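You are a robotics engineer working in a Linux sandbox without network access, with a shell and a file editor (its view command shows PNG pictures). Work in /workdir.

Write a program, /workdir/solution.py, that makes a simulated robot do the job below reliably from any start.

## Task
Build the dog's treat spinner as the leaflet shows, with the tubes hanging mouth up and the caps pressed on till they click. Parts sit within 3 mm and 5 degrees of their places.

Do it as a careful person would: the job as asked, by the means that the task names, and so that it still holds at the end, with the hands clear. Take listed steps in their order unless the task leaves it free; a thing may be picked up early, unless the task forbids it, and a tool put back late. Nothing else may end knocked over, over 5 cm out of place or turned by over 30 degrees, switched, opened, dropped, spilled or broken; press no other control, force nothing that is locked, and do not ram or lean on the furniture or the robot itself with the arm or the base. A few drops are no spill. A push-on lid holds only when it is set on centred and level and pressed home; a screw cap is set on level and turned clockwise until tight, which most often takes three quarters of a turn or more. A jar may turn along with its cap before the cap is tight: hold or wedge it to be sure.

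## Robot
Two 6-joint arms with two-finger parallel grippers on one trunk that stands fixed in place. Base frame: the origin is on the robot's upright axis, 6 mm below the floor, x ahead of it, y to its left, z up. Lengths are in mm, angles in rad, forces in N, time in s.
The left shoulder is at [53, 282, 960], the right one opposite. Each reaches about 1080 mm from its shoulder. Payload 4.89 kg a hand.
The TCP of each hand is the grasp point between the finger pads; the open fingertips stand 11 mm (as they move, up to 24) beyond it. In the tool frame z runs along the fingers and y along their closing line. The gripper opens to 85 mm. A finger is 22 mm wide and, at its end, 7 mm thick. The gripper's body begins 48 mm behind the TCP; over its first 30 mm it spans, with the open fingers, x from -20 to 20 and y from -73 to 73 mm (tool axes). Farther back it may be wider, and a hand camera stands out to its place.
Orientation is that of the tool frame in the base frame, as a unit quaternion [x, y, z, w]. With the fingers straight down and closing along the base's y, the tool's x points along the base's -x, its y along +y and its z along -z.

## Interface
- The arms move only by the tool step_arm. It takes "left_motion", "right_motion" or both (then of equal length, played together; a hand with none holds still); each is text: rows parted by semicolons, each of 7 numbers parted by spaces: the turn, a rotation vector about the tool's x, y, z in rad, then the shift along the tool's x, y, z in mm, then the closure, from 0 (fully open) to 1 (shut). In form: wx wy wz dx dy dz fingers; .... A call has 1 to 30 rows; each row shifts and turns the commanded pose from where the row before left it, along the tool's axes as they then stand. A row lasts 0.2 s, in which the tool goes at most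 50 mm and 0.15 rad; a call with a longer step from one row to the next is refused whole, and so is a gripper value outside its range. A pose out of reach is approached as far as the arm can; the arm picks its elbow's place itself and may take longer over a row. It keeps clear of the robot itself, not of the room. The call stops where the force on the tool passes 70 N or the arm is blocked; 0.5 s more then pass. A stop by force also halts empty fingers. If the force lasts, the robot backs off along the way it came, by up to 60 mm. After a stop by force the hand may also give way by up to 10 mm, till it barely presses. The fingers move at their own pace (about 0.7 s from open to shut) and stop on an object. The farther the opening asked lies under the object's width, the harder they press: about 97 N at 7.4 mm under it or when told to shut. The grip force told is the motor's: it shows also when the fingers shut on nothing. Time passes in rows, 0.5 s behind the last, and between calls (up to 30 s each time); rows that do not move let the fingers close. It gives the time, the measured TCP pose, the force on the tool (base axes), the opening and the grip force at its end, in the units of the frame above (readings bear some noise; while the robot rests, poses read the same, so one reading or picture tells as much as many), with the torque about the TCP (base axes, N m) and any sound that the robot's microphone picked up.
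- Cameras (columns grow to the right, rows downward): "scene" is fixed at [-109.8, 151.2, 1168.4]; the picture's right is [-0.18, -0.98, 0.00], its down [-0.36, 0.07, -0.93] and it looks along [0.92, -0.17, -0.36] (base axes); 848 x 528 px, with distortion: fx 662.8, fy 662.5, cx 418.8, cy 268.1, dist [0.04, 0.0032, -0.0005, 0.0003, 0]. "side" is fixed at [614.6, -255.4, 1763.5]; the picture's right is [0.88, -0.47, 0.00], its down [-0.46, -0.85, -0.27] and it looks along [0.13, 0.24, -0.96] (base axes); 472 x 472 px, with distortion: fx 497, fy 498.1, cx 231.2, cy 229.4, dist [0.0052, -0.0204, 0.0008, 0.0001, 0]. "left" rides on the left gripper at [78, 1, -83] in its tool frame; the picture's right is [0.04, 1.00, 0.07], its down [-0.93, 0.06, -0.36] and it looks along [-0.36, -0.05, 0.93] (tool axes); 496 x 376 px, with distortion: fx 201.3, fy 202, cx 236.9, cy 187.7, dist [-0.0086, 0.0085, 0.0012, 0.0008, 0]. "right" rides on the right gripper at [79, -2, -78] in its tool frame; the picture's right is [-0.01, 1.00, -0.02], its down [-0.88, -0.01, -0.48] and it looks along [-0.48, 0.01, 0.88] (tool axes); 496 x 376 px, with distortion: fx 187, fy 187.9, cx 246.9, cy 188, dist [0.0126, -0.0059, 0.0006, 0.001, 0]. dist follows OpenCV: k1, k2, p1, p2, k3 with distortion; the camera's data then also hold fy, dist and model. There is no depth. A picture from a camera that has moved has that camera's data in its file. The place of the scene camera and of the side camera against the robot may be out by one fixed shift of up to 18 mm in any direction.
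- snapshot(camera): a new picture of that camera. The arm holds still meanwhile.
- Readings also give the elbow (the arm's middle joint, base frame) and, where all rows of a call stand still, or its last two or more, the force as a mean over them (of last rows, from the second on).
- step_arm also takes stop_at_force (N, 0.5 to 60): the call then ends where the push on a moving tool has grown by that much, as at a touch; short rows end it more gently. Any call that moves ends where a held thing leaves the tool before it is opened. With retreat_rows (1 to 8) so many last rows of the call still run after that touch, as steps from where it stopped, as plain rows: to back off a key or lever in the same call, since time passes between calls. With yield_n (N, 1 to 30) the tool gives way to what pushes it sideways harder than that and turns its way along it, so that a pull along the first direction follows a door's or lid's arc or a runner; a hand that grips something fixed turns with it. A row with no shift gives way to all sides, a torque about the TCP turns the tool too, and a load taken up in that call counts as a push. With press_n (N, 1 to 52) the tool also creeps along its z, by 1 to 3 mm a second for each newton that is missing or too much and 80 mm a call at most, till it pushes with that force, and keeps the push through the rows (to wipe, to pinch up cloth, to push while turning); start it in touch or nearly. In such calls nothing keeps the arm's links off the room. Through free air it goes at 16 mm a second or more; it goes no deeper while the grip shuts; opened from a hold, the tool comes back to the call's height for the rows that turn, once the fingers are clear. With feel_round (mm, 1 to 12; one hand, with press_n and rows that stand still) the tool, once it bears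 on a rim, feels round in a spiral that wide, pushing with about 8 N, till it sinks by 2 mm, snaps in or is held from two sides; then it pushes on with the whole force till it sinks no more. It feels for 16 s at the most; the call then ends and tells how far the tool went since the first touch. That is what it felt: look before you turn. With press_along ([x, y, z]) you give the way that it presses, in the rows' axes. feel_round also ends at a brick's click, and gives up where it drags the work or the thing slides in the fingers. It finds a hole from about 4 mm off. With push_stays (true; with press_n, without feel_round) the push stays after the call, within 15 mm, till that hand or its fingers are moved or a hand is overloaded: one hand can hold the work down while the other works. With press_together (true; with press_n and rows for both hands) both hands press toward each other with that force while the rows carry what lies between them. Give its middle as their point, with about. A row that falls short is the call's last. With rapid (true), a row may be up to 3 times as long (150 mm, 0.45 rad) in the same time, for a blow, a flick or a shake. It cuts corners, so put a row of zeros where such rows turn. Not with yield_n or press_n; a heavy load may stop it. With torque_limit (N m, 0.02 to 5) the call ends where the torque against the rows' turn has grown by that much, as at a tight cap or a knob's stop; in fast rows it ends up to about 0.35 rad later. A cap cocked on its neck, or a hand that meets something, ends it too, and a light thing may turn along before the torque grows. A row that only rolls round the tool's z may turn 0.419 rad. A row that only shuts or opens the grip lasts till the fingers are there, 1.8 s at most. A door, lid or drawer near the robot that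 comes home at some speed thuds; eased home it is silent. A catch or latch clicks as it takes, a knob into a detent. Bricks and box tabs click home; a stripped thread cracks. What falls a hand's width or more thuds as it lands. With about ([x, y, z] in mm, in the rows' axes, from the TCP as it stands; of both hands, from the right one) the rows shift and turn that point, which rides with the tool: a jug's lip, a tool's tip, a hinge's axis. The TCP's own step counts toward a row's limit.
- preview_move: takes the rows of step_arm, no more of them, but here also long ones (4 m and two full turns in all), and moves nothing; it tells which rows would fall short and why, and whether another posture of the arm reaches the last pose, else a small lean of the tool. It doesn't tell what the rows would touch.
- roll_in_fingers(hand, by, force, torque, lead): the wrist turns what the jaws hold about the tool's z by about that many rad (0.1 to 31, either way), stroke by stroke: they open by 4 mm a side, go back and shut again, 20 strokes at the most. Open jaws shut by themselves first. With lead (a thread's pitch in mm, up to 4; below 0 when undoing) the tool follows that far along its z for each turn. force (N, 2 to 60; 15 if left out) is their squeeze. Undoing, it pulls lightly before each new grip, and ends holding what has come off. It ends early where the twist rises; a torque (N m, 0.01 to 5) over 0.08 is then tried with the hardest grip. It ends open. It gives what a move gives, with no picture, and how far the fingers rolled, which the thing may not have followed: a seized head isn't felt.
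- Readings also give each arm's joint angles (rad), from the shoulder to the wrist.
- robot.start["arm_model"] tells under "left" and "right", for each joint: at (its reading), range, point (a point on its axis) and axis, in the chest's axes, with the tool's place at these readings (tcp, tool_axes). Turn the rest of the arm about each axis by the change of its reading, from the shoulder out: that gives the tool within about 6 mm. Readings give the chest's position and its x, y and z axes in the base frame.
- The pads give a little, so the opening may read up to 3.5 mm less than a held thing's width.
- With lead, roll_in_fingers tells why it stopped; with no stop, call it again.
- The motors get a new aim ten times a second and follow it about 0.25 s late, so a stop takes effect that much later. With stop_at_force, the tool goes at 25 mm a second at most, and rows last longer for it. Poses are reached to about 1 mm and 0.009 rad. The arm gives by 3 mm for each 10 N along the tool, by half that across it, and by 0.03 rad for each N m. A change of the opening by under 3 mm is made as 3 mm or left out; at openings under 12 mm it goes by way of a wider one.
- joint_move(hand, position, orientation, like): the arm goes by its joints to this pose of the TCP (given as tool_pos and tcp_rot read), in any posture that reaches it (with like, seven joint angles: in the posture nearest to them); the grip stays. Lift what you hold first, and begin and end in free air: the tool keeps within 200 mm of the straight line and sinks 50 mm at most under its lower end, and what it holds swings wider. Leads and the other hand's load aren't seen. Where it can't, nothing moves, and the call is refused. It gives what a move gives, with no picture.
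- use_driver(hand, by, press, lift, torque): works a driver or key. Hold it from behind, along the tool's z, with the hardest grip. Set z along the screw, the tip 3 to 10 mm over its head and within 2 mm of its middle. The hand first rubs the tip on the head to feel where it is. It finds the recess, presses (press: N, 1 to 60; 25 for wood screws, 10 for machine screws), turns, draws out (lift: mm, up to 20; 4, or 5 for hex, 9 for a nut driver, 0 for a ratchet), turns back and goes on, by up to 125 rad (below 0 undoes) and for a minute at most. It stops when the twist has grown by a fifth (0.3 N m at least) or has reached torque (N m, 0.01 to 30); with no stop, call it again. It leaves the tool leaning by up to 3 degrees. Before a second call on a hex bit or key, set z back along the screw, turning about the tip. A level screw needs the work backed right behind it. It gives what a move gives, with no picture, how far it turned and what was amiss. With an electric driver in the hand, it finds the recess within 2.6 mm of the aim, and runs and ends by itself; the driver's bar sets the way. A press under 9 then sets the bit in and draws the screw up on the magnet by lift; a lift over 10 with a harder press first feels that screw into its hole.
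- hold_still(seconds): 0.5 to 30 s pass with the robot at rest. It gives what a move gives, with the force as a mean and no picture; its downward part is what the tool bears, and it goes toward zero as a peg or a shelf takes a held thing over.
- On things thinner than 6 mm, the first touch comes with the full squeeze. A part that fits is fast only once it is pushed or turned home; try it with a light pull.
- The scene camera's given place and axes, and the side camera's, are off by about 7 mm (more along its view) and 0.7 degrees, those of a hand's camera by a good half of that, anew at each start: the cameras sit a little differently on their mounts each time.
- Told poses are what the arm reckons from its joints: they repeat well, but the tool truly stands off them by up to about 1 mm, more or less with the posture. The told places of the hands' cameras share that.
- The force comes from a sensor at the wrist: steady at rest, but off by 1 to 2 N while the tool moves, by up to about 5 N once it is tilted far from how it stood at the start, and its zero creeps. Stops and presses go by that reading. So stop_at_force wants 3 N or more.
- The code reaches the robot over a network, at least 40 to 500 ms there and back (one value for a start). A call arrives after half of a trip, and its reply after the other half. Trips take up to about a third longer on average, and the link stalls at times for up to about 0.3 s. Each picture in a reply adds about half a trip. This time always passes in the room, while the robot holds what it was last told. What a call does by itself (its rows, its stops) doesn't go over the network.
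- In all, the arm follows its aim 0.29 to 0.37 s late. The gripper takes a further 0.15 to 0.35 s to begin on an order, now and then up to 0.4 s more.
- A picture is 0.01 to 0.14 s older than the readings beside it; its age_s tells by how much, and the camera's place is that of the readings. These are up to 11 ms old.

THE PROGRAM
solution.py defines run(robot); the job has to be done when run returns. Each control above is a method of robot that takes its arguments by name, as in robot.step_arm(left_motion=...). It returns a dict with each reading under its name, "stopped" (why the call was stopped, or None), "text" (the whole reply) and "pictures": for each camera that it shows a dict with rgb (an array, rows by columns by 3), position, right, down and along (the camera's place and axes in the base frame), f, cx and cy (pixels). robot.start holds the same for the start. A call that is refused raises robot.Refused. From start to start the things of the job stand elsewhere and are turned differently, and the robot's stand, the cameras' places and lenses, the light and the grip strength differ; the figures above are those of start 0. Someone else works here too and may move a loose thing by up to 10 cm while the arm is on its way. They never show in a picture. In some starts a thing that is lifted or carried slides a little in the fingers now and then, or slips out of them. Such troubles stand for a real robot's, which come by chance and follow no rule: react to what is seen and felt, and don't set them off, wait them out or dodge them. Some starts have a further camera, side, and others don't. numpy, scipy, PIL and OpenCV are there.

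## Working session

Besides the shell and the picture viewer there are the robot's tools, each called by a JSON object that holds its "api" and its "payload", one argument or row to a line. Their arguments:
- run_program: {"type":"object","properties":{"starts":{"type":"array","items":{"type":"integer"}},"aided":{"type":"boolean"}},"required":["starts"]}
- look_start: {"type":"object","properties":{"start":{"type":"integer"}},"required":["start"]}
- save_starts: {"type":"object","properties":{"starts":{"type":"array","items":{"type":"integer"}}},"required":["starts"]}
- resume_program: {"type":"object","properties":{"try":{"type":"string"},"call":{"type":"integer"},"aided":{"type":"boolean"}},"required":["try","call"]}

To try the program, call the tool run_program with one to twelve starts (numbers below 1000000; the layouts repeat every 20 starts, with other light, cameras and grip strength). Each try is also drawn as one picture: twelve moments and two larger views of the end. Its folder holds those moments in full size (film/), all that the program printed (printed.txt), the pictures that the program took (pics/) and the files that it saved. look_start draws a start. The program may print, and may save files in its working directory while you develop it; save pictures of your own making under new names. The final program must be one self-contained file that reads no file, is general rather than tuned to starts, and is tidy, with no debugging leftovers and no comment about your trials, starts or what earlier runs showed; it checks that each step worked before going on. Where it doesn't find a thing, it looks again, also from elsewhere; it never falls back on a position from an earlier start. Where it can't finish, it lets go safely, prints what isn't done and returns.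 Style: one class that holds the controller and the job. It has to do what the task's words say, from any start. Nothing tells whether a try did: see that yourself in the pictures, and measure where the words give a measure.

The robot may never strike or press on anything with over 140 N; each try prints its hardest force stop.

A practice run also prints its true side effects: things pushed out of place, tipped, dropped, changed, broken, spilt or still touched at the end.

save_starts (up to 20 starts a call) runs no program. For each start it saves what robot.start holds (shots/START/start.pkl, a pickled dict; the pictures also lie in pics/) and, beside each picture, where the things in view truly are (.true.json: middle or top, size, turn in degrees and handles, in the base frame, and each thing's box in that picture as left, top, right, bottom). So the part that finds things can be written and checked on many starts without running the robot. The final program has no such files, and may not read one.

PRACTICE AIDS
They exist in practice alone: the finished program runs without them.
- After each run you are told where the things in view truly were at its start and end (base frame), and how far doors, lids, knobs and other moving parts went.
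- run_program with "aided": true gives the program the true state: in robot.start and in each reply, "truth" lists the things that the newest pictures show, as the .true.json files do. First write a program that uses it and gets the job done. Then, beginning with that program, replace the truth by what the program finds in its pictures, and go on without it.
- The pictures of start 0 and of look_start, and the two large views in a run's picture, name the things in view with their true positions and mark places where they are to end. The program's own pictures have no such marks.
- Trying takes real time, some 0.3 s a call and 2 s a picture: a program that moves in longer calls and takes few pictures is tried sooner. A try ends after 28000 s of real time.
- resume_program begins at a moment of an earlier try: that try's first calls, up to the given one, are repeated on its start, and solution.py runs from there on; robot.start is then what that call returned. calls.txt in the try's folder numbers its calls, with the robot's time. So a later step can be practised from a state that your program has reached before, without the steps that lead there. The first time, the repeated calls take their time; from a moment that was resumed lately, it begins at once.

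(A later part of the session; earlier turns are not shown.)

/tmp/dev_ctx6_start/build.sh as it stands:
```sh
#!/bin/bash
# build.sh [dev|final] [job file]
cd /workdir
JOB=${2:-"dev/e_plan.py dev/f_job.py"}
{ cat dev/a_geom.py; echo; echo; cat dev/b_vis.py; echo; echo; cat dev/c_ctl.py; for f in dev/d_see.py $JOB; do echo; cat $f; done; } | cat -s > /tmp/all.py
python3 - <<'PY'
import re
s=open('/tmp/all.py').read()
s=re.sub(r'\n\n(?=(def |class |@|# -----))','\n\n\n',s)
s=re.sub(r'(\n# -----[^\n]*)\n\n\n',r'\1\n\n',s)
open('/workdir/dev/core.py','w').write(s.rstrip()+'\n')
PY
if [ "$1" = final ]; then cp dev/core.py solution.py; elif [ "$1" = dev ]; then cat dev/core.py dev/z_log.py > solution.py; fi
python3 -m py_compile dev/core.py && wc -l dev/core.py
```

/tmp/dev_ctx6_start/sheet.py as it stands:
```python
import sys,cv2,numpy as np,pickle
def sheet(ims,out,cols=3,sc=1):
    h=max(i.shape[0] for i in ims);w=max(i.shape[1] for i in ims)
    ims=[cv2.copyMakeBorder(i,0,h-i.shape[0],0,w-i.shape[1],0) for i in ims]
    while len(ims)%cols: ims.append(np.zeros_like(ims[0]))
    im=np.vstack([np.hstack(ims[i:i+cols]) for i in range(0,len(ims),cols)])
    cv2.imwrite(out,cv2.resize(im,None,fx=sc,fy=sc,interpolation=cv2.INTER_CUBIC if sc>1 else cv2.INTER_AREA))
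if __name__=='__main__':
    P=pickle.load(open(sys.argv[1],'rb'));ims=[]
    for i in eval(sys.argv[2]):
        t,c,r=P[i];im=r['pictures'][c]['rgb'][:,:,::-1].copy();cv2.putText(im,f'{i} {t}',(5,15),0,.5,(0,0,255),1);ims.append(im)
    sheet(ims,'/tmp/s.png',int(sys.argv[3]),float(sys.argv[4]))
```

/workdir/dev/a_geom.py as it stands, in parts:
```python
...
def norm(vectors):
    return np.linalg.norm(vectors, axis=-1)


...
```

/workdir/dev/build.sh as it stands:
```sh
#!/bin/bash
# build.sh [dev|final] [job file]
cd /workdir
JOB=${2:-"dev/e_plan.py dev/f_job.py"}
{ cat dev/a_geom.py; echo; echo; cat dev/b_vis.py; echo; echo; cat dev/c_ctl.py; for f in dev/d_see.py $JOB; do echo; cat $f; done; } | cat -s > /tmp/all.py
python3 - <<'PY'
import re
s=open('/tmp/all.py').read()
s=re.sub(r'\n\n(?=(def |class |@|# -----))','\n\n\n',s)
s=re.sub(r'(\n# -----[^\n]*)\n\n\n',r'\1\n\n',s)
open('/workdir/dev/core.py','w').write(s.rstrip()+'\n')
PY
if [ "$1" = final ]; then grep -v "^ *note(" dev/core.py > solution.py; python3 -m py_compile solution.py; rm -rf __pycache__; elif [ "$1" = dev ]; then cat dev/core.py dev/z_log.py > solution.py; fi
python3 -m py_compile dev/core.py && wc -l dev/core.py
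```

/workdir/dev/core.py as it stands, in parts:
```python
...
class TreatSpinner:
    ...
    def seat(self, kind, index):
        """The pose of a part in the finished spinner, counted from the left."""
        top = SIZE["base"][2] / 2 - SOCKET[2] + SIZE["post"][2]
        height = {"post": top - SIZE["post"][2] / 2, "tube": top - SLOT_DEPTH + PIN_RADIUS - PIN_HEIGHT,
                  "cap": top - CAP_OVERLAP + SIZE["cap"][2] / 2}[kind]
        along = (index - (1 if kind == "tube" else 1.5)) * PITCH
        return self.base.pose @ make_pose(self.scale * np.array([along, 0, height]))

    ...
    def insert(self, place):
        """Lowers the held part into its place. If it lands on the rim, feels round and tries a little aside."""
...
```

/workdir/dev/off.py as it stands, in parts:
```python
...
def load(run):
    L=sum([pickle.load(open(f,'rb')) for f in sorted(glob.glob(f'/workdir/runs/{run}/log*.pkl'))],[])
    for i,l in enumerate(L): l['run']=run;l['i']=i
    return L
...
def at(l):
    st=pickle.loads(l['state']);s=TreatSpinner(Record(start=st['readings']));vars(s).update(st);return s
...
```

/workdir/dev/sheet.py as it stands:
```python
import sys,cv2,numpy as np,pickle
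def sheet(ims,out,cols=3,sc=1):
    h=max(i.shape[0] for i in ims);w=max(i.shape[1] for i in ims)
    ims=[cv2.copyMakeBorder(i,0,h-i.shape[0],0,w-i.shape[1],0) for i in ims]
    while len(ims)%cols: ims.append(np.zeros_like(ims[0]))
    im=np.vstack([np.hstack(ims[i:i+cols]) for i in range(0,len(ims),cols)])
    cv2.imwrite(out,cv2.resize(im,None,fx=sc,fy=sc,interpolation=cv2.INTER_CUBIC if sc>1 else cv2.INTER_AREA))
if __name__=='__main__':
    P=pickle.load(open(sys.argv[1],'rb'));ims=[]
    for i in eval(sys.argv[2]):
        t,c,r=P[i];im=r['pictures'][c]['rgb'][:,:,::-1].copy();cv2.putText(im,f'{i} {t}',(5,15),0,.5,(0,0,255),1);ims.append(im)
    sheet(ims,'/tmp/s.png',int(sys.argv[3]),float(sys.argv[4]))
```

{"api": "run_program", "payload": {
  "starts": [200,201,202,203,204,205,206,207,208,209]
}}

```text
start 200: the program ran to its end; ended at 817 s after 384 calls; force stops 0; side effects: none; picture: runs/027_start200/film.png
truly, at the start (base frame, mm): spinner base middle [766.0, 63.0, 762.0], turned -44.0 degrees; forked post middle [503.0, 64.0, 755.0], turned 38.0 degrees; forked post middle [470.0, 234.0, 755.0], turned 28.0 degrees; forked post middle [615.0, 184.0, 755.0], turned 56.0 degrees; forked post middle [521.0, 167.0, 755.0], turned 37.0 degrees; treat tube middle [988.0, -251.0, 785.0], turned -51.0 degrees; treat tube middle [959.0, -140.0, 785.0], turned 30.0 degrees; treat tube middle [911.0, -342.0, 785.0], turned -100.0 degrees; keeper cap middle [671.0, -36.0, 755.0], turned -24.0 degrees; keeper cap middle [547.0, 28.0, 755.0], turned -28.0 degrees; keeper cap middle [833.0, -265.0, 755.0], turned -2.0 degrees; keeper cap middle [691.0, -154.0, 755.0], turned -70.0 degrees; leaflet middle [848.0, 280.0, 879.0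], turned -42.0 degrees; kitchen scale middle [463.0, 650.0, 915.0], turned 162.0 degrees
truly, at the end (base frame, mm): spinner base middle [768.0, 64.0, 762.0], turned -44.0 degrees; forked post middle [849.0, -16.0, 810.0], turned -44.0 degrees; forked post middle [741.0, 90.0, 810.0], turned -44.0 degrees; forked post middle [687.0, 143.0, 810.0], turned -44.0 degrees; forked post middle [795.0, 37.0, 810.0], turned -44.0 degrees; treat tube middle [713.0, 116.0, 829.0], turned -44.0 degrees; treat tube middle [768.0, 63.0, 829.0], turned -44.0 degrees; treat tube middle [821.0, 11.0, 829.0], turned 136.0 degrees; keeper cap middle [741.0, 90.0, 863.0], turned -44.0 degrees; keeper cap middle [687.0, 143.0, 863.0], turned -44.0 degrees; keeper cap middle [849.0, -16.0, 863.0], turned -44.0 degrees; keeper cap middle [795.0, 37.0, 863.0], turned -44.0 degrees; kitchen scale middle [463.0, 650.0, 915.0], turned 162.0 degrees
Setback: a post is no longer where it was.
The spinner is built.

start 201: the program ran to its end; ended at 618 s after 327 calls; force stops 0; side effects: none; picture: runs/027_start201/film.png
truly, at the start (base frame, mm): spinner base middle [721.0, 86.0, 756.0], turned 12.0 degrees; forked post middle [627.0, 248.0, 749.0], turned -1.0 degrees; forked post middle [627.0, 346.0, 749.0], turned 48.0 degrees; forked post middle [768.0, 205.0, 749.0], turned 5.0 degrees; forked post middle [774.0, 348.0, 749.0], turned -12.0 degrees; treat tube middle [822.0, -90.0, 780.0], turned 23.0 degrees; treat tube middle [667.0, -259.0, 780.0], turned 174.0 degrees; treat tube middle [866.0, -263.0, 780.0], turned 95.0 degrees; keeper cap middle [581.0, -112.0, 749.0], turned 130.0 degrees; keeper cap middle [647.0, -185.0, 749.0],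 turned -150.0 degrees; keeper cap middle [565.0, 190.0, 749.0], turned -30.0 degrees; keeper cap middle [776.0, -179.0, 749.0], turned -170.0 degrees; paw balm tin middle [750.0, -394.0, 755.0], turned -101.0 degrees; puppy chews box middle [676.0, -482.0, 757.0], turned -67.0 degrees; ear wipes box middle [843.0, -380.0, 763.0], turned -76.0 degrees
truly, at the end (base frame, mm): spinner base middle [721.0, 87.0, 756.0], turned 12.0 degrees; forked post middle [836.0, 110.0, 807.0], turned 12.0 degrees; forked post middle [759.0, 94.0, 807.0], turned 12.0 degrees; forked post middle [606.0, 63.0, 807.0], turned 12.0 degrees; forked post middle [683.0, 79.0, 807.0], turned 12.0 degrees; treat tube middle [797.0, 102.0, 826.0], turned 12.0 degrees; treat tube middle [721.0, 87.0, 826.0], turned -169.0 degrees; treat tube middle [645.0, 71.0, 826.0], turned 12.0 degrees; keeper cap middle [759.0, 94.0, 861.0], turned -169.0 degrees; keeper cap middle [606.0, 63.0, 861.0], turned -168.0 degrees; keeper cap middle [836.0, 110.0, 861.0], turned 12.0 degrees; keeper cap middle [683.0, 79.0, 861.0], turned -168.0 degrees; puppy chews box middle [676.0, -482.0, 757.0], turned -67.0 degrees
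truly, parts that move: shelter carton left bottom flap turns from 90 (shut) to 0 (open) degrees: 0 at the start, 0 to 0 on the way, 0 at the end
The spinner is built.

start 202: the program ran to its end; ended at 782 s after 410 calls; force stops 0; side effects: none; picture: runs/027_start202/film.png
truly, at the start (base frame, mm): spinner base middle [778.0, -110.0, 754.0], turned -103.0 degrees; forked post middle [646.0, 118.0, 746.0], turned 11.0 degrees; forked post middle [640.0, 193.0, 746.0], turned 2.0 degrees; forked post middle [841.0, 129.0, 746.0], turned -15.0 degrees; forked post middle [855.0, 221.0, 746.0], turned 14.0 degrees; treat tube middle [570.0, -336.0, 780.0], turned -33.0 degrees; treat tube middle [690.0, -359.0, 780.0], turned -133.0 degrees; treat tube middle [765.0, -399.0, 780.0], turned -130.0 degrees; keeper cap middle [671.0, 295.0, 746.0], turned 126.0 degrees; keeper cap middle [591.0, -259.0, 746.0], turned 29.0 degrees; keeper cap middle [641.0, -169.0, 746.0], turned -2.0 degrees; keeper cap middle [580.0, -24.0, 746.0], turned 70.0 degrees; paw balm tin middle [577.0, -482.0, 751.0], turned -76.0 degrees; puppy chews box middle [624.0, -627.0, 753.0], turned -48.0 degrees; ear wipes box middle [778.0, -473.0, 749.0], turned -65.0 degrees; kitten pate tin middle [740.0, -648.0, 752.0], turned 38.0 degrees
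truly, at the end (base frame, mm): spinner base middle [778.0, -110.0, 754.0], turned -103.0 degrees; forked post middle [750.0, -234.0, 808.0], turned -103.0 degrees; forked post middle [769.0, -151.0, 808.0], turned -103.0 degrees; forked post middle [788.0, -69.0, 808.0], turned -103.0 degrees; forked post middle [806.0, 14.0, 808.0], turned -103.0 degrees; treat tube middle [797.0, -27.0, 829.0], turned 77.0 degrees; treat tube middle [779.0, -109.0, 829.0], turned -103.0 degrees; treat tube middle [759.0, -193.0, 829.0], turned -103.0 degrees; keeper cap middle [750.0, -234.0, 868.0], turned 77.0 degrees; keeper cap middle [788.0, -69.0, 868.0], turned 77.0 degrees; keeper cap middle [806.0, 14.0, 868.0], turned 77.0 degrees; keeper cap middle [769.0, -151.0, 868.0], turned 77.0 degrees; paw balm tin middle [577.0, -482.0, 751.0], turned -76.0 degrees; puppy chews box middle [624.0, -627.0, 753.0], turned -48.0 degrees
truly, parts that move: shelter carton left bottom flap turns from 90 (shut) to 0 (open) degrees: 0 at the start, 0 to 0 on the way, 0 at the end
The spinner is built.

start 203: the program ran to its end; ended at 943 s after 446 calls; force stops 0; side effects: none; picture: runs/027_start203/film.png
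truly, at the start (base frame, mm): spinner base middle [921.0, 80.0, 752.0], turned -97.0 degrees; forked post middle [781.0, 268.0, 745.0], turned -7.0 degrees; forked post middle [791.0, 362.0, 745.0], turned -29.0 degrees; forked post middle [922.0, 290.0, 745.0], turned -19.0 degrees; forked post middle [960.0, 374.0, 745.0], turned -15.0 degrees; treat tube middle [960.0, -188.0, 776.0], turned 52.0 degrees; treat tube middle [709.0, -274.0, 776.0], turned 80.0 degrees; treat tube middle [846.0, -211.0, 776.0], turned 151.0 degrees; keeper cap middle [780.0, 129.0, 745.0], turned -100.0 degrees; keeper cap middle [805.0, 201.0, 745.0], turned 117.0 degrees; keeper cap middle [789.0, -29.0, 745.0], turned -34.0 degrees; keeper cap middle [681.0, 123.0, 745.0], turned 21.0 degrees; paw balm tin middle [786.0, -306.0, 751.0], turned -126.0 degrees; puppy chews box middle [713.0, -468.0, 753.0], turned -134.0 degrees; ear wipes box middle [871.0, -355.0, 749.0], turned -104.0 degrees
truly, at the end (base frame, mm): spinner base middle [920.0, 79.0, 752.0], turned -97.0 degrees; forked post middle [915.0, 40.0, 803.0], turned -97.0 degrees; forked post middle [905.0, -38.0, 803.0], turned -97.0 degrees; forked post middle [925.0, 119.0, 803.0], turned -97.0 degrees; forked post middle [935.0, 196.0, 803.0], turned -97.0 degrees; treat tube middle [930.0, 158.0, 822.0], turned -98.0 degrees; treat tube middle [920.0, 80.0, 822.0], turned 82.0 degrees; treat tube middle [910.0, 1.0, 822.0], turned -97.0 degrees; keeper cap middle [935.0, 196.0, 858.0], turned 82.0 degrees; keeper cap middle [905.0, -38.0, 858.0], turned -97.0 degrees; keeper cap middle [925.0, 119.0, 858.0], turned -97.0 degrees; keeper cap middle [915.0, 40.0, 858.0], turned 83.0 degrees; puppy chews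 box middle [713.0, -468.0, 753.0], turned -134.0 degrees
truly, parts that move: kitchen scale tare button slides from 0 (shut) to 2 (open) mm: -0 at the start, -0 to -0 on the way, -0 at the end; shelter carton back bottom flap turns from 90 (shut) to 0 (open) degrees: 0 at the start, 0 to 0 on the way, 0 at the end; shelter carton left bottom flap turns from 90 (shut) to 0 (open) degrees: 0 at the start, 0 to 0 on the way, 0 at the end
Setback: a post slipped out of the fingers.
The spinner is built.

start 204: the program ran to its end; ended at 695 s after 363 calls; force stops 0; side effects: none; picture: runs/027_start204/film.png
truly, at the start (base frame, mm): spinner base middle [833.0, 8.0, 755.0], turned -77.0 degrees; forked post middle [693.0, 232.0, 748.0], turned 4.0 degrees; forked post middle [672.0, 311.0, 748.0], turned -21.0 degrees; forked post middle [825.0, 226.0, 748.0], turned 0.0 degrees; forked post middle [824.0, 313.0, 748.0], turned 1.0 degrees; treat tube middle [847.0, -322.0, 780.0], turned -90.0 degrees; treat tube middle [667.0, -353.0, 780.0], turned 32.0 degrees; treat tube middle [707.0, -221.0, 780.0], turned -128.0 degrees; keeper cap middle [615.0, 137.0, 748.0], turned -34.0 degrees; keeper cap middle [657.0, -93.0, 748.0], turned -47.0 degrees; keeper cap middle [829.0, -227.0, 748.0], turned -149.0 degrees; keeper cap middle [613.0, -168.0, 748.0], turned 82.0 degrees; paw balm tin middle [744.0, -385.0, 754.0], turned -93.0 degrees; leaflet middle [1026.0, 148.0, 871.0], turned -84.0 degrees; puppy chews box middle [709.0, -564.0, 755.0], turned -21.0 degrees; ear wipes box middle [889.0, -412.0, 751.0], turned -65.0 degrees
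truly, at the end (base frame, mm): spinner base middle [833.0, 8.0, 755.0], turned -77.0 degrees; forked post middle [862.0, -111.0, 808.0], turned -77.0 degrees; forked post middle [843.0, -31.0, 808.0], turned -77.0 degrees; forked post middle [824.0, 48.0, 808.0], turned -77.0 degrees; forked post middle [806.0, 127.0, 808.0], turned -77.0 degrees; treat tube middle [815.0, 87.0, 828.0], turned -77.0 degrees; treat tube middle [833.0, 7.0, 828.0], turned 103.0 degrees; treat tube middle [852.0, -71.0, 828.0], turned -76.0 degrees; keeper cap middle [862.0, -111.0, 865.0], turned -77.0 degrees; keeper cap middle [824.0, 48.0, 865.0], turned -77.0 degrees; keeper cap middle [843.0, -31.0, 865.0], turned -77.0 degrees; keeper cap middle [806.0, 127.0, 865.0], turned 103.0 degrees
The spinner is built.

start 205: the program ran to its end; ended at 699 s after 362 calls; force stops 0; side effects: none; picture: runs/027_start205/film.png
truly, at the start (base frame, mm): spinner base middle [874.0, 89.0, 756.0], turned -84.0 degrees; forked post middle [712.0, 310.0, 748.0], turned -6.0 degrees; forked post middle [668.0, 396.0, 748.0], turned 12.0 degrees; forked post middle [843.0, 305.0, 748.0], turned -9.0 degrees; forked post middle [841.0, 391.0, 748.0], turned 0.0 degrees; treat tube middle [790.0, -271.0, 779.0], turned 174.0 degrees; treat tube middle [917.0, -152.0, 779.0], turned 134.0 degrees; treat tube middle [689.0, -268.0, 779.0], turned 51.0 degrees; keeper cap middle [916.0, 454.0, 748.0], turned -97.0 degrees; keeper cap middle [762.0, 16.0, 748.0], turned -67.0 degrees; keeper cap middle [719.0, -138.0, 748.0], turned -151.0 degrees; keeper cap middle [703.0, -35.0, 748.0], turned -174.0 degrees; paw balm tin middle [718.0, -369.0, 755.0], turned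 -120.0 degrees
truly, at the end (base frame, mm): spinner base middle [874.0, 89.0, 756.0], turned -84.0 degrees; forked post middle [879.0, 51.0, 805.0], turned -84.0 degrees; forked post middle [887.0, -26.0, 805.0], turned -84.0 degrees; forked post middle [870.0, 127.0, 805.0], turned -84.0 degrees; forked post middle [862.0, 204.0, 805.0], turned -84.0 degrees; treat tube middle [866.0, 167.0, 825.0], turned 96.0 degrees; treat tube middle [875.0, 90.0, 825.0], turned -84.0 degrees; treat tube middle [882.0, 12.0, 825.0], turned 96.0 degrees; keeper cap middle [887.0, -26.0, 860.0], turned 96.0 degrees; keeper cap middle [862.0, 204.0, 860.0], turned -84.0 degrees; keeper cap middle [879.0, 51.0, 860.0], turned 96.0 degrees; keeper cap middle [870.0, 127.0, 860.0], turned 96.0 degrees
The spinner is built.

start 206: the program ran to its end; ended at 730 s after 351 calls; force stops 0; side effects: none; picture: runs/027_start206/film.png
truly, at the start (base frame, mm): spinner base middle [755.0, -5.0, 747.0], turned -89.0 degrees; forked post middle [573.0, 180.0, 739.0], turned 30.0 degrees; forked post middle [579.0, 301.0, 739.0], turned -3.0 degrees; forked post middle [790.0, 211.0, 739.0], turned 6.0 degrees; forked post middle [744.0, 328.0, 739.0], turned 9.0 degrees; treat tube middle [620.0, -223.0, 771.0], turned -131.0 degrees; treat tube middle [587.0, -386.0, 771.0], turned -18.0 degrees; treat tube middle [699.0, -255.0, 771.0], turned -118.0 degrees; keeper cap middle [540.0, -31.0, 739.0], turned 43.0 degrees; keeper cap middle [593.0, -84.0, 739.0], turned 156.0 degrees; keeper cap middle [545.0, -251.0, 739.0], turned -154.0 degrees; keeper cap middle [576.0, -161.0, 739.0], turned -64.0 degrees; ear wipes box middle [754.0, -398.0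, 768.0], turned -142.0 degrees; leaflet middle [953.0, -341.0, 863.0], turned 89.0 degrees; leaflet middle [959.0, 84.0, 863.0], turned -91.0 degrees; paw balm tin middle [637.0, -518.0, 745.0], turned -68.0 degrees
truly, at the end (base frame, mm): spinner base middle [756.0, -4.0, 747.0], turned -88.0 degrees; forked post middle [759.0, -123.0, 798.0], turned -88.0 degrees; forked post middle [757.0, -43.0, 798.0], turned -88.0 degrees; forked post middle [755.0, 36.0, 798.0], turned -88.0 degrees; forked post middle [752.0, 115.0, 798.0], turned -89.0 degrees; treat tube middle [753.0, 77.0, 818.0], turned -88.0 degrees; treat tube middle [756.0, -2.0, 818.0], turned -88.0 degrees; treat tube middle [758.0, -82.0, 818.0], turned -89.0 degrees; keeper cap middle [752.0, 115.0, 853.0], turned 92.0 degrees; keeper cap middle [757.0, -43.0, 853.0], turned 92.0 degrees; keeper cap middle [755.0, 36.0, 853.0], turned -88.0 degrees; keeper cap middle [760.0, -122.0, 855.0], turned -88.0 degrees; puppy chews box middle [550.0, -599.0, 747.0], turned -84.0 degrees; paw balm tin middle [637.0, -518.0, 745.0], turned -68.0 degrees
truly, parts that move: shelter carton front bottom flap turns from 90 (shut) to 0 (open) degrees: 0 at the start, 0 to 0 on the way, 0 at the end; shelter carton left bottom flap turns from 90 (shut) to 0 (open) degrees: 0 at the start, 0 to 0 on the way, 0 at the end
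The spinner is built.

start 207: the program ran to its end; ended at 1103 s after 521 calls; force stops 0; side effects: none; picture: runs/027_start207/film.png
truly, at the start (base frame, mm): spinner base middle [880.0, -119.0, 759.0], turned -98.0 degrees; forked post middle [762.0, 130.0, 752.0], turned 3.0 degrees; forked post middle [729.0, 220.0, 752.0], turned 29.0 degrees; forked post middle [880.0, 84.0, 752.0], turned -4.0 degrees; forked post middle [877.0, 220.0, 752.0], turned -14.0 degrees; treat tube middle [900.0, -460.0, 783.0], turned -146.0 degrees; treat tube middle [773.0, -372.0, 783.0], turned 126.0 degrees; treat tube middle [882.0, -342.0, 783.0], turned 116.0 degrees; keeper cap middle [693.0, -257.0, 752.0], turned -75.0 degrees; keeper cap middle [753.0, -55.0, 752.0], turned -44.0 degrees; keeper cap middle [701.0, 59.0, 752.0], turned 103.0 degrees; keeper cap middle [667.0, -341.0, 752.0], turned -34.0 degrees; paw balm tin middle [753.0, -499.0, 757.0], turned -87.0 degrees
truly, at the end (base frame, mm): spinner base middle [880.0, -119.0, 759.0], turned -96.0 degrees; forked post middle [868.0, -238.0, 810.0], turned 84.0 degrees; forked post middle [877.0, -158.0, 810.0], turned -96.0 degrees; forked post middle [885.0, -80.0, 810.0], turned -96.0 degrees; forked post middle [893.0, 0.0, 810.0], turned -96.0 degrees; treat tube middle [888.0, -41.0, 830.0], turned -96.0 degrees; treat tube middle [881.0, -119.0, 830.0], turned -96.0 degrees; treat tube middle [873.0, -198.0, 830.0], turned -96.0 degrees; keeper cap middle [868.0, -238.0, 866.0], turned -96.0 degrees; keeper cap middle [893.0, 0.0, 866.0], turned 84.0 degrees; keeper cap middle [877.0, -158.0, 866.0], turned 84.0 degrees; keeper cap middle [885.0, -80.0, 866.0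], turned 84.0 degrees
Setback: a post slipped out of the fingers.
Setback: a post slipped out of the fingers.
Setback: a post slipped out of the fingers.
Setback: a tube is not as it should be.
The spinner is built.

start 208: the program ran to its end; ended at 917 s after 400 calls; force stops 0; side effects: none; picture: runs/027_start208/film.png
truly, at the start (base frame, mm): spinner base middle [739.0, 29.0, 757.0], turned -89.0 degrees; forked post middle [571.0, 198.0, 750.0], turned -21.0 degrees; forked post middle [532.0, 286.0, 750.0], turned 1.0 degrees; forked post middle [689.0, 254.0, 750.0], turned 4.0 degrees; forked post middle [715.0, 370.0, 750.0], turned 17.0 degrees; treat tube middle [578.0, -204.0, 781.0], turned 71.0 degrees; treat tube middle [690.0, -235.0, 781.0], turned -71.0 degrees; treat tube middle [794.0, -227.0, 781.0], turned -50.0 degrees; keeper cap middle [583.0, 123.0, 750.0], turned -109.0 degrees; keeper cap middle [511.0, 110.0, 750.0], turned 143.0 degrees; keeper cap middle [547.0, -22.0, 750.0], turned 93.0 degrees; keeper cap middle [770.0, -341.0, 750.0], turned 83.0 degrees; paw balm tin middle [635.0, -359.0, 755.0], turned -56.0 degrees; leaflet middle [928.0, 154.0, 873.0], turned -83.0 degrees; puppy chews box middle [629.0, -488.0, 758.0], turned -24.0 degrees
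truly, at the end (base frame, mm): spinner base middle [739.0, 29.0, 757.0], turned -89.0 degrees; forked post middle [741.0, -89.0, 808.0], turned -90.0 degrees; forked post middle [740.0, -10.0, 808.0], turned -89.0 degrees; forked post middle [739.0, 69.0, 808.0], turned -89.0 degrees; forked post middle [738.0, 148.0, 808.0], turned -89.0 degrees; treat tube middle [739.0, 110.0, 828.0], turned 91.0 degrees; treat tube middle [739.0, 31.0, 828.0], turned -90.0 degrees; treat tube middle [740.0, -49.0, 828.0], turned -89.0 degrees; keeper cap middle [738.0, 148.0, 863.0], turned 91.0 degrees; keeper cap middle [741.0, -89.0, 863.0], turned 90.0 degrees; keeper cap middle [739.0, 69.0, 863.0], turned -89.0 degrees; keeper cap middle [740.0, -10.0, 863.0], turned 91.0 degrees; puppy chews box middle [629.0, -488.0, 758.0], turned -24.0 degrees; paw balm tin middle [635.0, -359.0, 755.0], turned -56.0 degrees
truly, parts that move: shelter carton left bottom flap turns from 90 (shut) to 0 (open) degrees: 0 at the start, 0 to 0 on the way, 0 at the end; shelter carton back bottom flap turns from 90 (shut) to 0 (open) degrees: 0 at the start, 0 to 0 on the way, 0 at the end; shelter carton right bottom flap turns from 90 (shut) to 0 (open) degrees: -0 at the start, -0 to -0 on the way, -0 at the end; shelter carton back wall turns from 90 (shut) to 0 (open) degrees: 178 at the start, 178 to 178 on the way, 178 at the end; shelter carton front bottom flap turns from 90 (shut) to 0 (open) degrees: 0 at the start, 0 to 0 on the way, 0 at the end
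Setback: a tube slipped out of the fingers.
The spinner is built.

start 209: the program ran to its end; ended at 640 s after 339 calls; force stops 0; side effects: none; picture: runs/027_start209/film.png
truly, at the start (base frame, mm): spinner base middle [789.0, -109.0, 749.0], turned -94.0 degrees; forked post middle [599.0, 108.0, 742.0], turned 32.0 degrees; forked post middle [630.0, 268.0, 742.0], turned 5.0 degrees; forked post middle [788.0, 122.0, 742.0], turned -4.0 degrees; forked post middle [791.0, 195.0, 742.0], turned -11.0 degrees; treat tube middle [546.0, -409.0, 774.0], turned 106.0 degrees; treat tube middle [527.0, -162.0, 774.0], turned 23.0 degrees; treat tube middle [797.0, -398.0, 774.0], turned -82.0 degrees; keeper cap middle [705.0, -365.0, 742.0], turned -68.0 degrees; keeper cap middle [607.0, -289.0, 742.0], turned -178.0 degrees; keeper cap middle [618.0, -61.0, 742.0], turned -32.0 degrees; keeper cap middle [550.0, -41.0, 742.0], turned -62.0 degrees; paw balm tin middle [590.0, -490.0, 747.0], turned 135.0 degrees; ear wipes box middle [729.0, -473.0, 766.0], turned -154.0 degrees
truly, at the end (base frame, mm): spinner base middle [789.0, -109.0, 749.0], turned -94.0 degrees; forked post middle [780.0, -231.0, 802.0], turned -94.0 degrees; forked post middle [786.0, -150.0, 802.0], turned -94.0 degrees; forked post middle [798.0, 12.0, 802.0], turned -95.0 degrees; forked post middle [792.0, -69.0, 802.0], turned -94.0 degrees; treat tube middle [796.0, -28.0, 822.0], turned -94.0 degrees; treat tube middle [790.0, -109.0, 822.0], turned 86.0 degrees; treat tube middle [783.0, -191.0, 822.0], turned -94.0 degrees; keeper cap middle [792.0, -69.0, 859.0], turned -94.0 degrees; keeper cap middle [786.0, -150.0, 859.0], turned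 -95.0 degrees; keeper cap middle [780.0, -231.0, 859.0], turned -94.0 degrees; keeper cap middle [798.0, 12.0, 859.0], turned -94.0 degrees; paw balm tin middle [590.0, -490.0, 747.0], turned 135.0 degrees; puppy chews box middle [630.0, -613.0, 750.0], turned -140.0 degrees; ear wipes box middle [729.0, -473.0, 766.0], turned -154.0 degrees
truly, parts that move: shelter carton left bottom flap turns from 90 (shut) to 0 (open) degrees: 0 at the start, 0 to 0 on the way, 0 at the end
The spinner is built.
```

```bash
cd /workdir
ls runs/027_start206 runs/027_start206/pics | head -20; tail -75 runs/027_start206/calls.txt | tr '\n' ';' | cut -c1-2500
```

```text
runs/027_start206:
calls.txt
film
film.png
pics
printed.txt
solution.py

runs/027_start206/pics:
000_left.json
000_left.png
000_right.json
000_right.png
000_scene.json
000_scene.png
000_side.json
000_side.png
003_left.json
003_left.png
004_right.json
277 601.0 s step_arm;278 605.1 s step_arm;279 606.9 s step_arm;280 611.9 s step_arm;281 612.1 s snapshot;282 618.1 s step_arm;283 618.3 s snapshot;284 621.7 s step_arm;285 623.5 s step_arm;286 623.7 s snapshot;287 626.3 s step_arm;288 628.8 s step_arm;289 629.0 s snapshot;290 630.1 s step_arm;291 631.2 s step_arm;292 633.0 s step_arm;293 633.2 s snapshot;294 635.0 s step_arm;295 638.9 s step_arm;296 639.2 s snapshot;297 641.4 s step_arm;298 641.6 s snapshot;299 643.6 s step_arm;300 643.8 s snapshot;301 647.9 s step_arm;302 648.1 s snapshot;303 649.3 s step_arm;304 650.4 s step_arm;305 652.2 s step_arm;306 652.4 s snapshot;307 653.6 s step_arm;308 656.8 s step_arm;309 658.5 s step_arm;310 659.9 s step_arm;311 660.1 s snapshot;312 662.3 s step_arm;313 664.2 s step_arm;314 665.2 s step_arm;315 665.4 s snapshot;316 666.9 s step_arm;317 667.0 s snapshot;318 669.3 s step_arm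;319 675.1 s step_arm;320 676.3 s step_arm;321 677.8 s step_arm;322 679.8 s step_arm;323 681.8 s step_arm;324 682.0 s snapshot;325 687.4 s step_arm;326 687.6 s snapshot;327 691.0 s step_arm;328 692.6 s step_arm;329 692.8 s snapshot;330 695.4 s step_arm;331 697.2 s step_arm;332 697.4 s snapshot;333 698.6 s step_arm;334 699.6 s step_arm;335 701.5 s step_arm;336 701.7 s snapshot;337 702.9 s step_arm;338 706.2 s step_arm;339 707.9 s step_arm;340 709.3 s step_arm;341 709.5 s snapshot;342 711.5 s step_arm;343 715.3 s step_arm;344 715.5 s snapshot;345 717.7 s step_arm;346 717.9 s snapshot;347 719.9 s step_arm;348 720.1 s snapshot;349 724.3 s step_arm;350 724.5 s snapshot;351 730.3 s step_arm;
```

View /workdir/runs/027_start206/film.png

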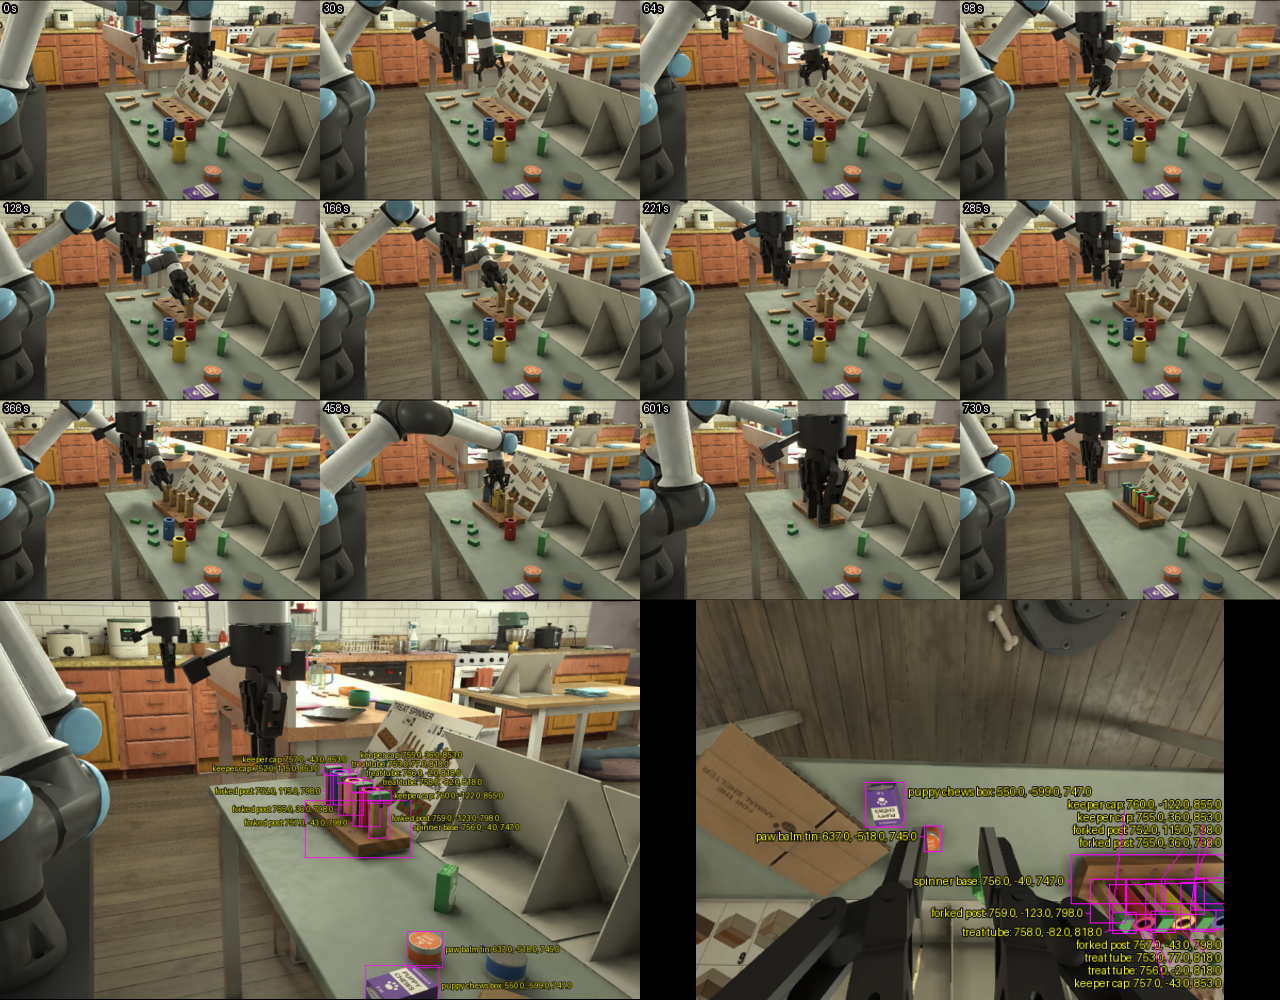

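```bash
cd /workdir; cp solution.py /workdir/dev/final_027.py; cat > solution.py <<'E'
def run(robot):
    def show(r):
        print(r.get('heard'), r['right_tool_pos'], r['right_contact_force'], r['right_grip_width'], r.get('stopped'))
        t = robot.snapshot(camera='scene')['truth']
        print('  ', [(x['name'][:4], x['centre'], x['foot_top_z'], x.get('tilt')) for x in t if x['name'][:4] in ('keep', 'fork') and x['centre'][1] < -20])
    show(robot.start)
    show(robot.step_arm(right_motion='0 0 0 0 0 0 0.363; 0 0 0 0 0 0 0.363'))
    show(robot.step_arm(right_motion='0 0 0 0 0 -12 0.363; 0 0 0 0 0 -12 0.363; 0 0 0 0 0 -12 0.363'))
    show(robot.step_arm(right_motion='0 0 0 0 0 0 1; 0 0 0 0 0 0 1'))
    show(robot.step_arm(right_motion=';'.join(['0 0 0 0 0 1.2 1'] * 30), stop_at_force=3))
    for push in (30, 56):
        show(robot.step_arm(right_motion=';'.join(['0 0 0 0 0 1.2 1'] * 30), stop_at_force=push))
        show(robot.step_arm(right_motion='0 0 0 0 0 -6 1; 0 0 0 0 0 -6 1'))
E
cd dev; OMP_NUM_THREADS=1 python3 - <<'E'
from off import *
import collections
C=collections.Counter()
for d in sorted(glob.glob('/workdir/runs/02[2-6]*/log.pkl')+glob.glob('/workdir/runs/018*/log.pkl')):
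    L=load(d.split('/')[-2])
    for l in L[1:]:
        h=l['reply'].get('heard')
        if h and h!='thud':
            st=[x for x in l['stack'] if x not in('play','glide','mount','work','build','_run')];C[(h,*st,'feel_round' in l['kw'])]+=1
            if 'press' not in st:
                s=at(l);seat=s.seat(*s.place)[:3,3]
                T=[t for m in L[-8:] for t in m['truth'] or [] if t['name']=='keeper cap' and m['name']=='snapshot']
                if T: print(l['run'],l['i'],st,s.place,min(T,key=lambda t:norm(seat-t['centre']))['foot_top_z'],sorted({tuple(t['foot_top_z']) for t in T}))
print(C)
E
```

```text
026_start123 371 ['insert'] ('cap', 1) [849.0, 867.0] [(849.0, 867.0)]
Counter({('snap', 'press', False): 109, ('snap', 'lower', 'insert', False): 2, ('snap', 'insert', True): 1})
```

{"api": "resume_program", "payload": {
  "try": "027_start206",
  "call": 338,
  "aided": true
}}

```text
start 206: the program ran to its end; ended at 732 s after 17 calls; force stops 0; side effects: ts cap3 is still touched; picture: runs/028_start206/film.png
truly, at the start (base frame, mm): spinner base middle [755.0, -5.0, 747.0], turned -89.0 degrees; forked post middle [573.0, 180.0, 739.0], turned 30.0 degrees; forked post middle [579.0, 301.0, 739.0], turned -3.0 degrees; forked post middle [790.0, 211.0, 739.0], turned 6.0 degrees; forked post middle [744.0, 328.0, 739.0], turned 9.0 degrees; treat tube middle [620.0, -223.0, 771.0], turned -131.0 degrees; treat tube middle [587.0, -386.0, 771.0], turned -18.0 degrees; treat tube middle [699.0, -255.0, 771.0], turned -118.0 degrees; keeper cap middle [540.0, -31.0, 739.0], turned 43.0 degrees; keeper cap middle [593.0, -84.0, 739.0], turned 156.0 degrees; keeper cap middle [545.0, -251.0, 739.0], turned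 -154.0 degrees; keeper cap middle [576.0, -161.0, 739.0], turned -64.0 degrees; ear wipes box middle [754.0, -398.0, 768.0], turned -142.0 degrees; leaflet middle [953.0, -341.0, 863.0], turned 89.0 degrees; leaflet middle [959.0, 84.0, 863.0], turned -91.0 degrees; paw balm tin middle [637.0, -518.0, 745.0], turned -68.0 degrees
truly, at the end (base frame, mm): spinner base middle [756.0, -4.0, 747.0], turned -88.0 degrees; forked post middle [760.0, -122.0, 798.0], turned -88.0 degrees; forked post middle [757.0, -43.0, 798.0], turned -88.0 degrees; forked post middle [755.0, 36.0, 798.0], turned -88.0 degrees; forked post middle [753.0, 115.0, 798.0], turned -89.0 degrees; treat tube middle [753.0, 77.0, 818.0], turned -88.0 degrees; treat tube middle [756.0, -2.0, 818.0], turned -88.0 degrees; treat tube middle [759.0, -82.0, 817.0], turned -88.0 degrees; keeper cap middle [753.0, 115.0, 853.0], turned 92.0 degrees; keeper cap middle [757.0, -43.0, 853.0], turned 92.0 degrees; keeper cap middle [755.0, 36.0, 853.0], turned -88.0 degrees; keeper cap middle [761.0, -122.0, 854.0], turned -88.0 degrees; leaflet middle [959.0, 84.0, 863.0], turned -91.0 degrees; ear wipes box middle [754.0, -398.0, 768.0], turned -142.0 degrees; leaflet middle [953.0, -341.0, 863.0], turned 89.0 degrees; paw balm tin middle [637.0, -518.0, 745.0], turned -68.0 degrees
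truly, parts that move: shelter carton front bottom flap turns from 90 (shut) to 0 (open) degrees: 0 at the start, 0 to 0 on the way, 0 at the end; shelter carton left bottom flap turns from 90 (shut) to 0 (open) degrees: 0 at the start, 0 to 0 on the way, 0 at the end
0, 855.0], [846.0, 864.0], 0)]
snap [759.7, -123.4, 871.3] [-0.7, 0.3, 0.0] 54.0 None
   [('fork', [759.0, -123.0, 798.0], [743.0, 852.0], 0), ('fork', [757.0, -43.0, 798.0], [743.0, 852.0], 0), ('keep', [757.0, -43.0, 853.0], [845.0, 862.0], 0), ('keep', [760.0, -122.0, 855.0], [846.0, 864.0], 0)]
None [759.9, -123.5, 906.7] [-0.8, 0.6, -0.4] 54.0 None
   [('fork', [759.0, -123.0, 798.0], [743.0, 852.0], 0), ('fork', [757.0, -43.0, 798.0], [743.0, 852.0], 0), ('keep', [757.0, -43.0, 853.0], [845.0, 862.0], 0), ('keep', [760.0, -122.0, 855.0], [846.0, 864.0], 0)]
None [759.9, -123.5, 906.7] [-0.6, 0.5, -0.3] 0.0 None
   [('fork', [759.0, -123.0, 798.0], [743.0, 852.0], 0), ('fork', [757.0, -43.0, 798.0], [743.0, 852.0], 0), ('keep', [757.0, -43.0, 853.0], [845.0, 862.0], 0), ('keep', [760.0, -122.0, 855.0], [846.0, 864.0], 0)]
None [759.6, -123.3, 887.4] [-0.8, 0.2, 0.5] 0.0 stopped in row 19 (right hand): the force on the tool changed by as much as was asked; the commanded pose now lies on the row's line, as far along as the tool got
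   [('fork', [759.0, -123.0, 798.0], [743.0, 852.0], 0), ('fork', [757.0, -43.0, 798.0], [743.0, 852.0], 0), ('keep', [757.0, -43.0, 853.0], [845.0, 862.0], 0), ('keep', [760.0, -122.0, 855.0], [846.0, 864.0], 0)]
None [761.2, -122.7, 887.6] [-1.7, 0.2, 3.7] 0.0 stopped in row 16 (right hand): the force on the tool changed by as much as was asked; the commanded pose now lies on the row's line, as far along as the tool got
   [('fork', [760.0, -122.0, 798.0], [743.0, 853.0], 1), ('fork', [757.0, -43.0, 798.0], [743.0, 852.0], 0), ('keep', [757.0, -43.0, 853.0], [844.0, 862.0], 0), ('keep', [761.0, -122.0, 855.0], [846.0, 864.0], 1)]
None [760.0, -123.4, 898.1] [-0.7, 0.0, -0.7] 0.0 None
   [('fork', [760.0, -123.0, 798.0], [743.0, 852.0], 0), ('fork', [757.0, -43.0, 798.0], [743.0, 852.0], 0), ('keep', [757.0, -43.0, 853.0], [845.0, 862.0], 0), ('keep', [760.0, -122.0, 855.0], [846.0, 864.0], 0)]
None [760.7, -122.8, 886.7] [-7.3, -0.5, 45.0] 0.0 None
   [('fork', [760.0, -122.0, 798.0], [743.0, 852.0], 1), ('fork', [757.0, -43.0, 798.0], [743.0, 852.0], 0), ('keep', [757.0, -43.0, 853.0], [844.0, 862.0], 0), ('keep', [761.0, -122.0, 854.0], [845.0, 864.0], 1)]
None [760.4, -122.7, 886.9] [-4.2, -0.2, 24.8] 0.0 None
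   [('fork', [760.0, -122.0, 798.0], [743.0, 852.0], 0), ('fork', [757.0, -43.0, 798.0], [743.0, 852.0], 0), ('keep', [757.0, -43.0, 853.0], [844.0, 862.0], 0), ('keep', [761.0, -122.0, 854.0], [845.0, 864.0], 1)]
```

```bash
cd /workdir; dev/build.sh final; cmp solution.py dev/final_027.py && echo same
cat > dev/ends.py <<'E'
import sys,glob,cv2,numpy as np
sys.path.insert(0,'/workdir/dev')
from sheet import sheet
ims=[]
for d in sorted(glob.glob(f'/workdir/runs/{sys.argv[1]}*')):
    P=sorted(glob.glob(d+'/pics/*.png'),key=lambda p:int(p.split('/')[-1].split('_')[0]));F=sorted(glob.glob(d+'/film/*'))
    print(d,len(P),P[-4:][0].split('/')[-1],F[-1].split('/')[-1],len(open(d+'/calls.txt').readlines()))
    im=cv2.imread(P[-int(sys.argv[2])]);im=cv2.resize(im[::-1,::-1][:330,60:440],None,fx=1.05,fy=1.05);cv2.putText(im,d[-3:],(5,20),0,.7,(0,0,255),2);ims.append(im)
sheet(ims,'/tmp/s.png',4,1)
E
python3 dev/ends.py 027 4
```

```text
1745 dev/core.py
same
/workdir/runs/027_start200 122 424_left.png 11_817s.png 384
/workdir/runs/027_start201 102 362_left.png 11_618s.png 327
/workdir/runs/027_start202 132 453_right.png 11_782s.png 410
/workdir/runs/027_start203 140 490_left.png 11_943s.png 446
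/workdir/runs/027_start204 112 400_left.png 11_695s.png 363
/workdir/runs/027_start205 112 401_left.png 11_699s.png 362
/workdir/runs/027_start206 111 390_right.png 11_730s.png 351
/workdir/runs/027_start207 171 568_right.png 11_1103s.png 521
/workdir/runs/027_start208 128 442_left.png 11_917s.png 400
/workdir/runs/027_start209 107 375_right.png 11_640s.png 339
```

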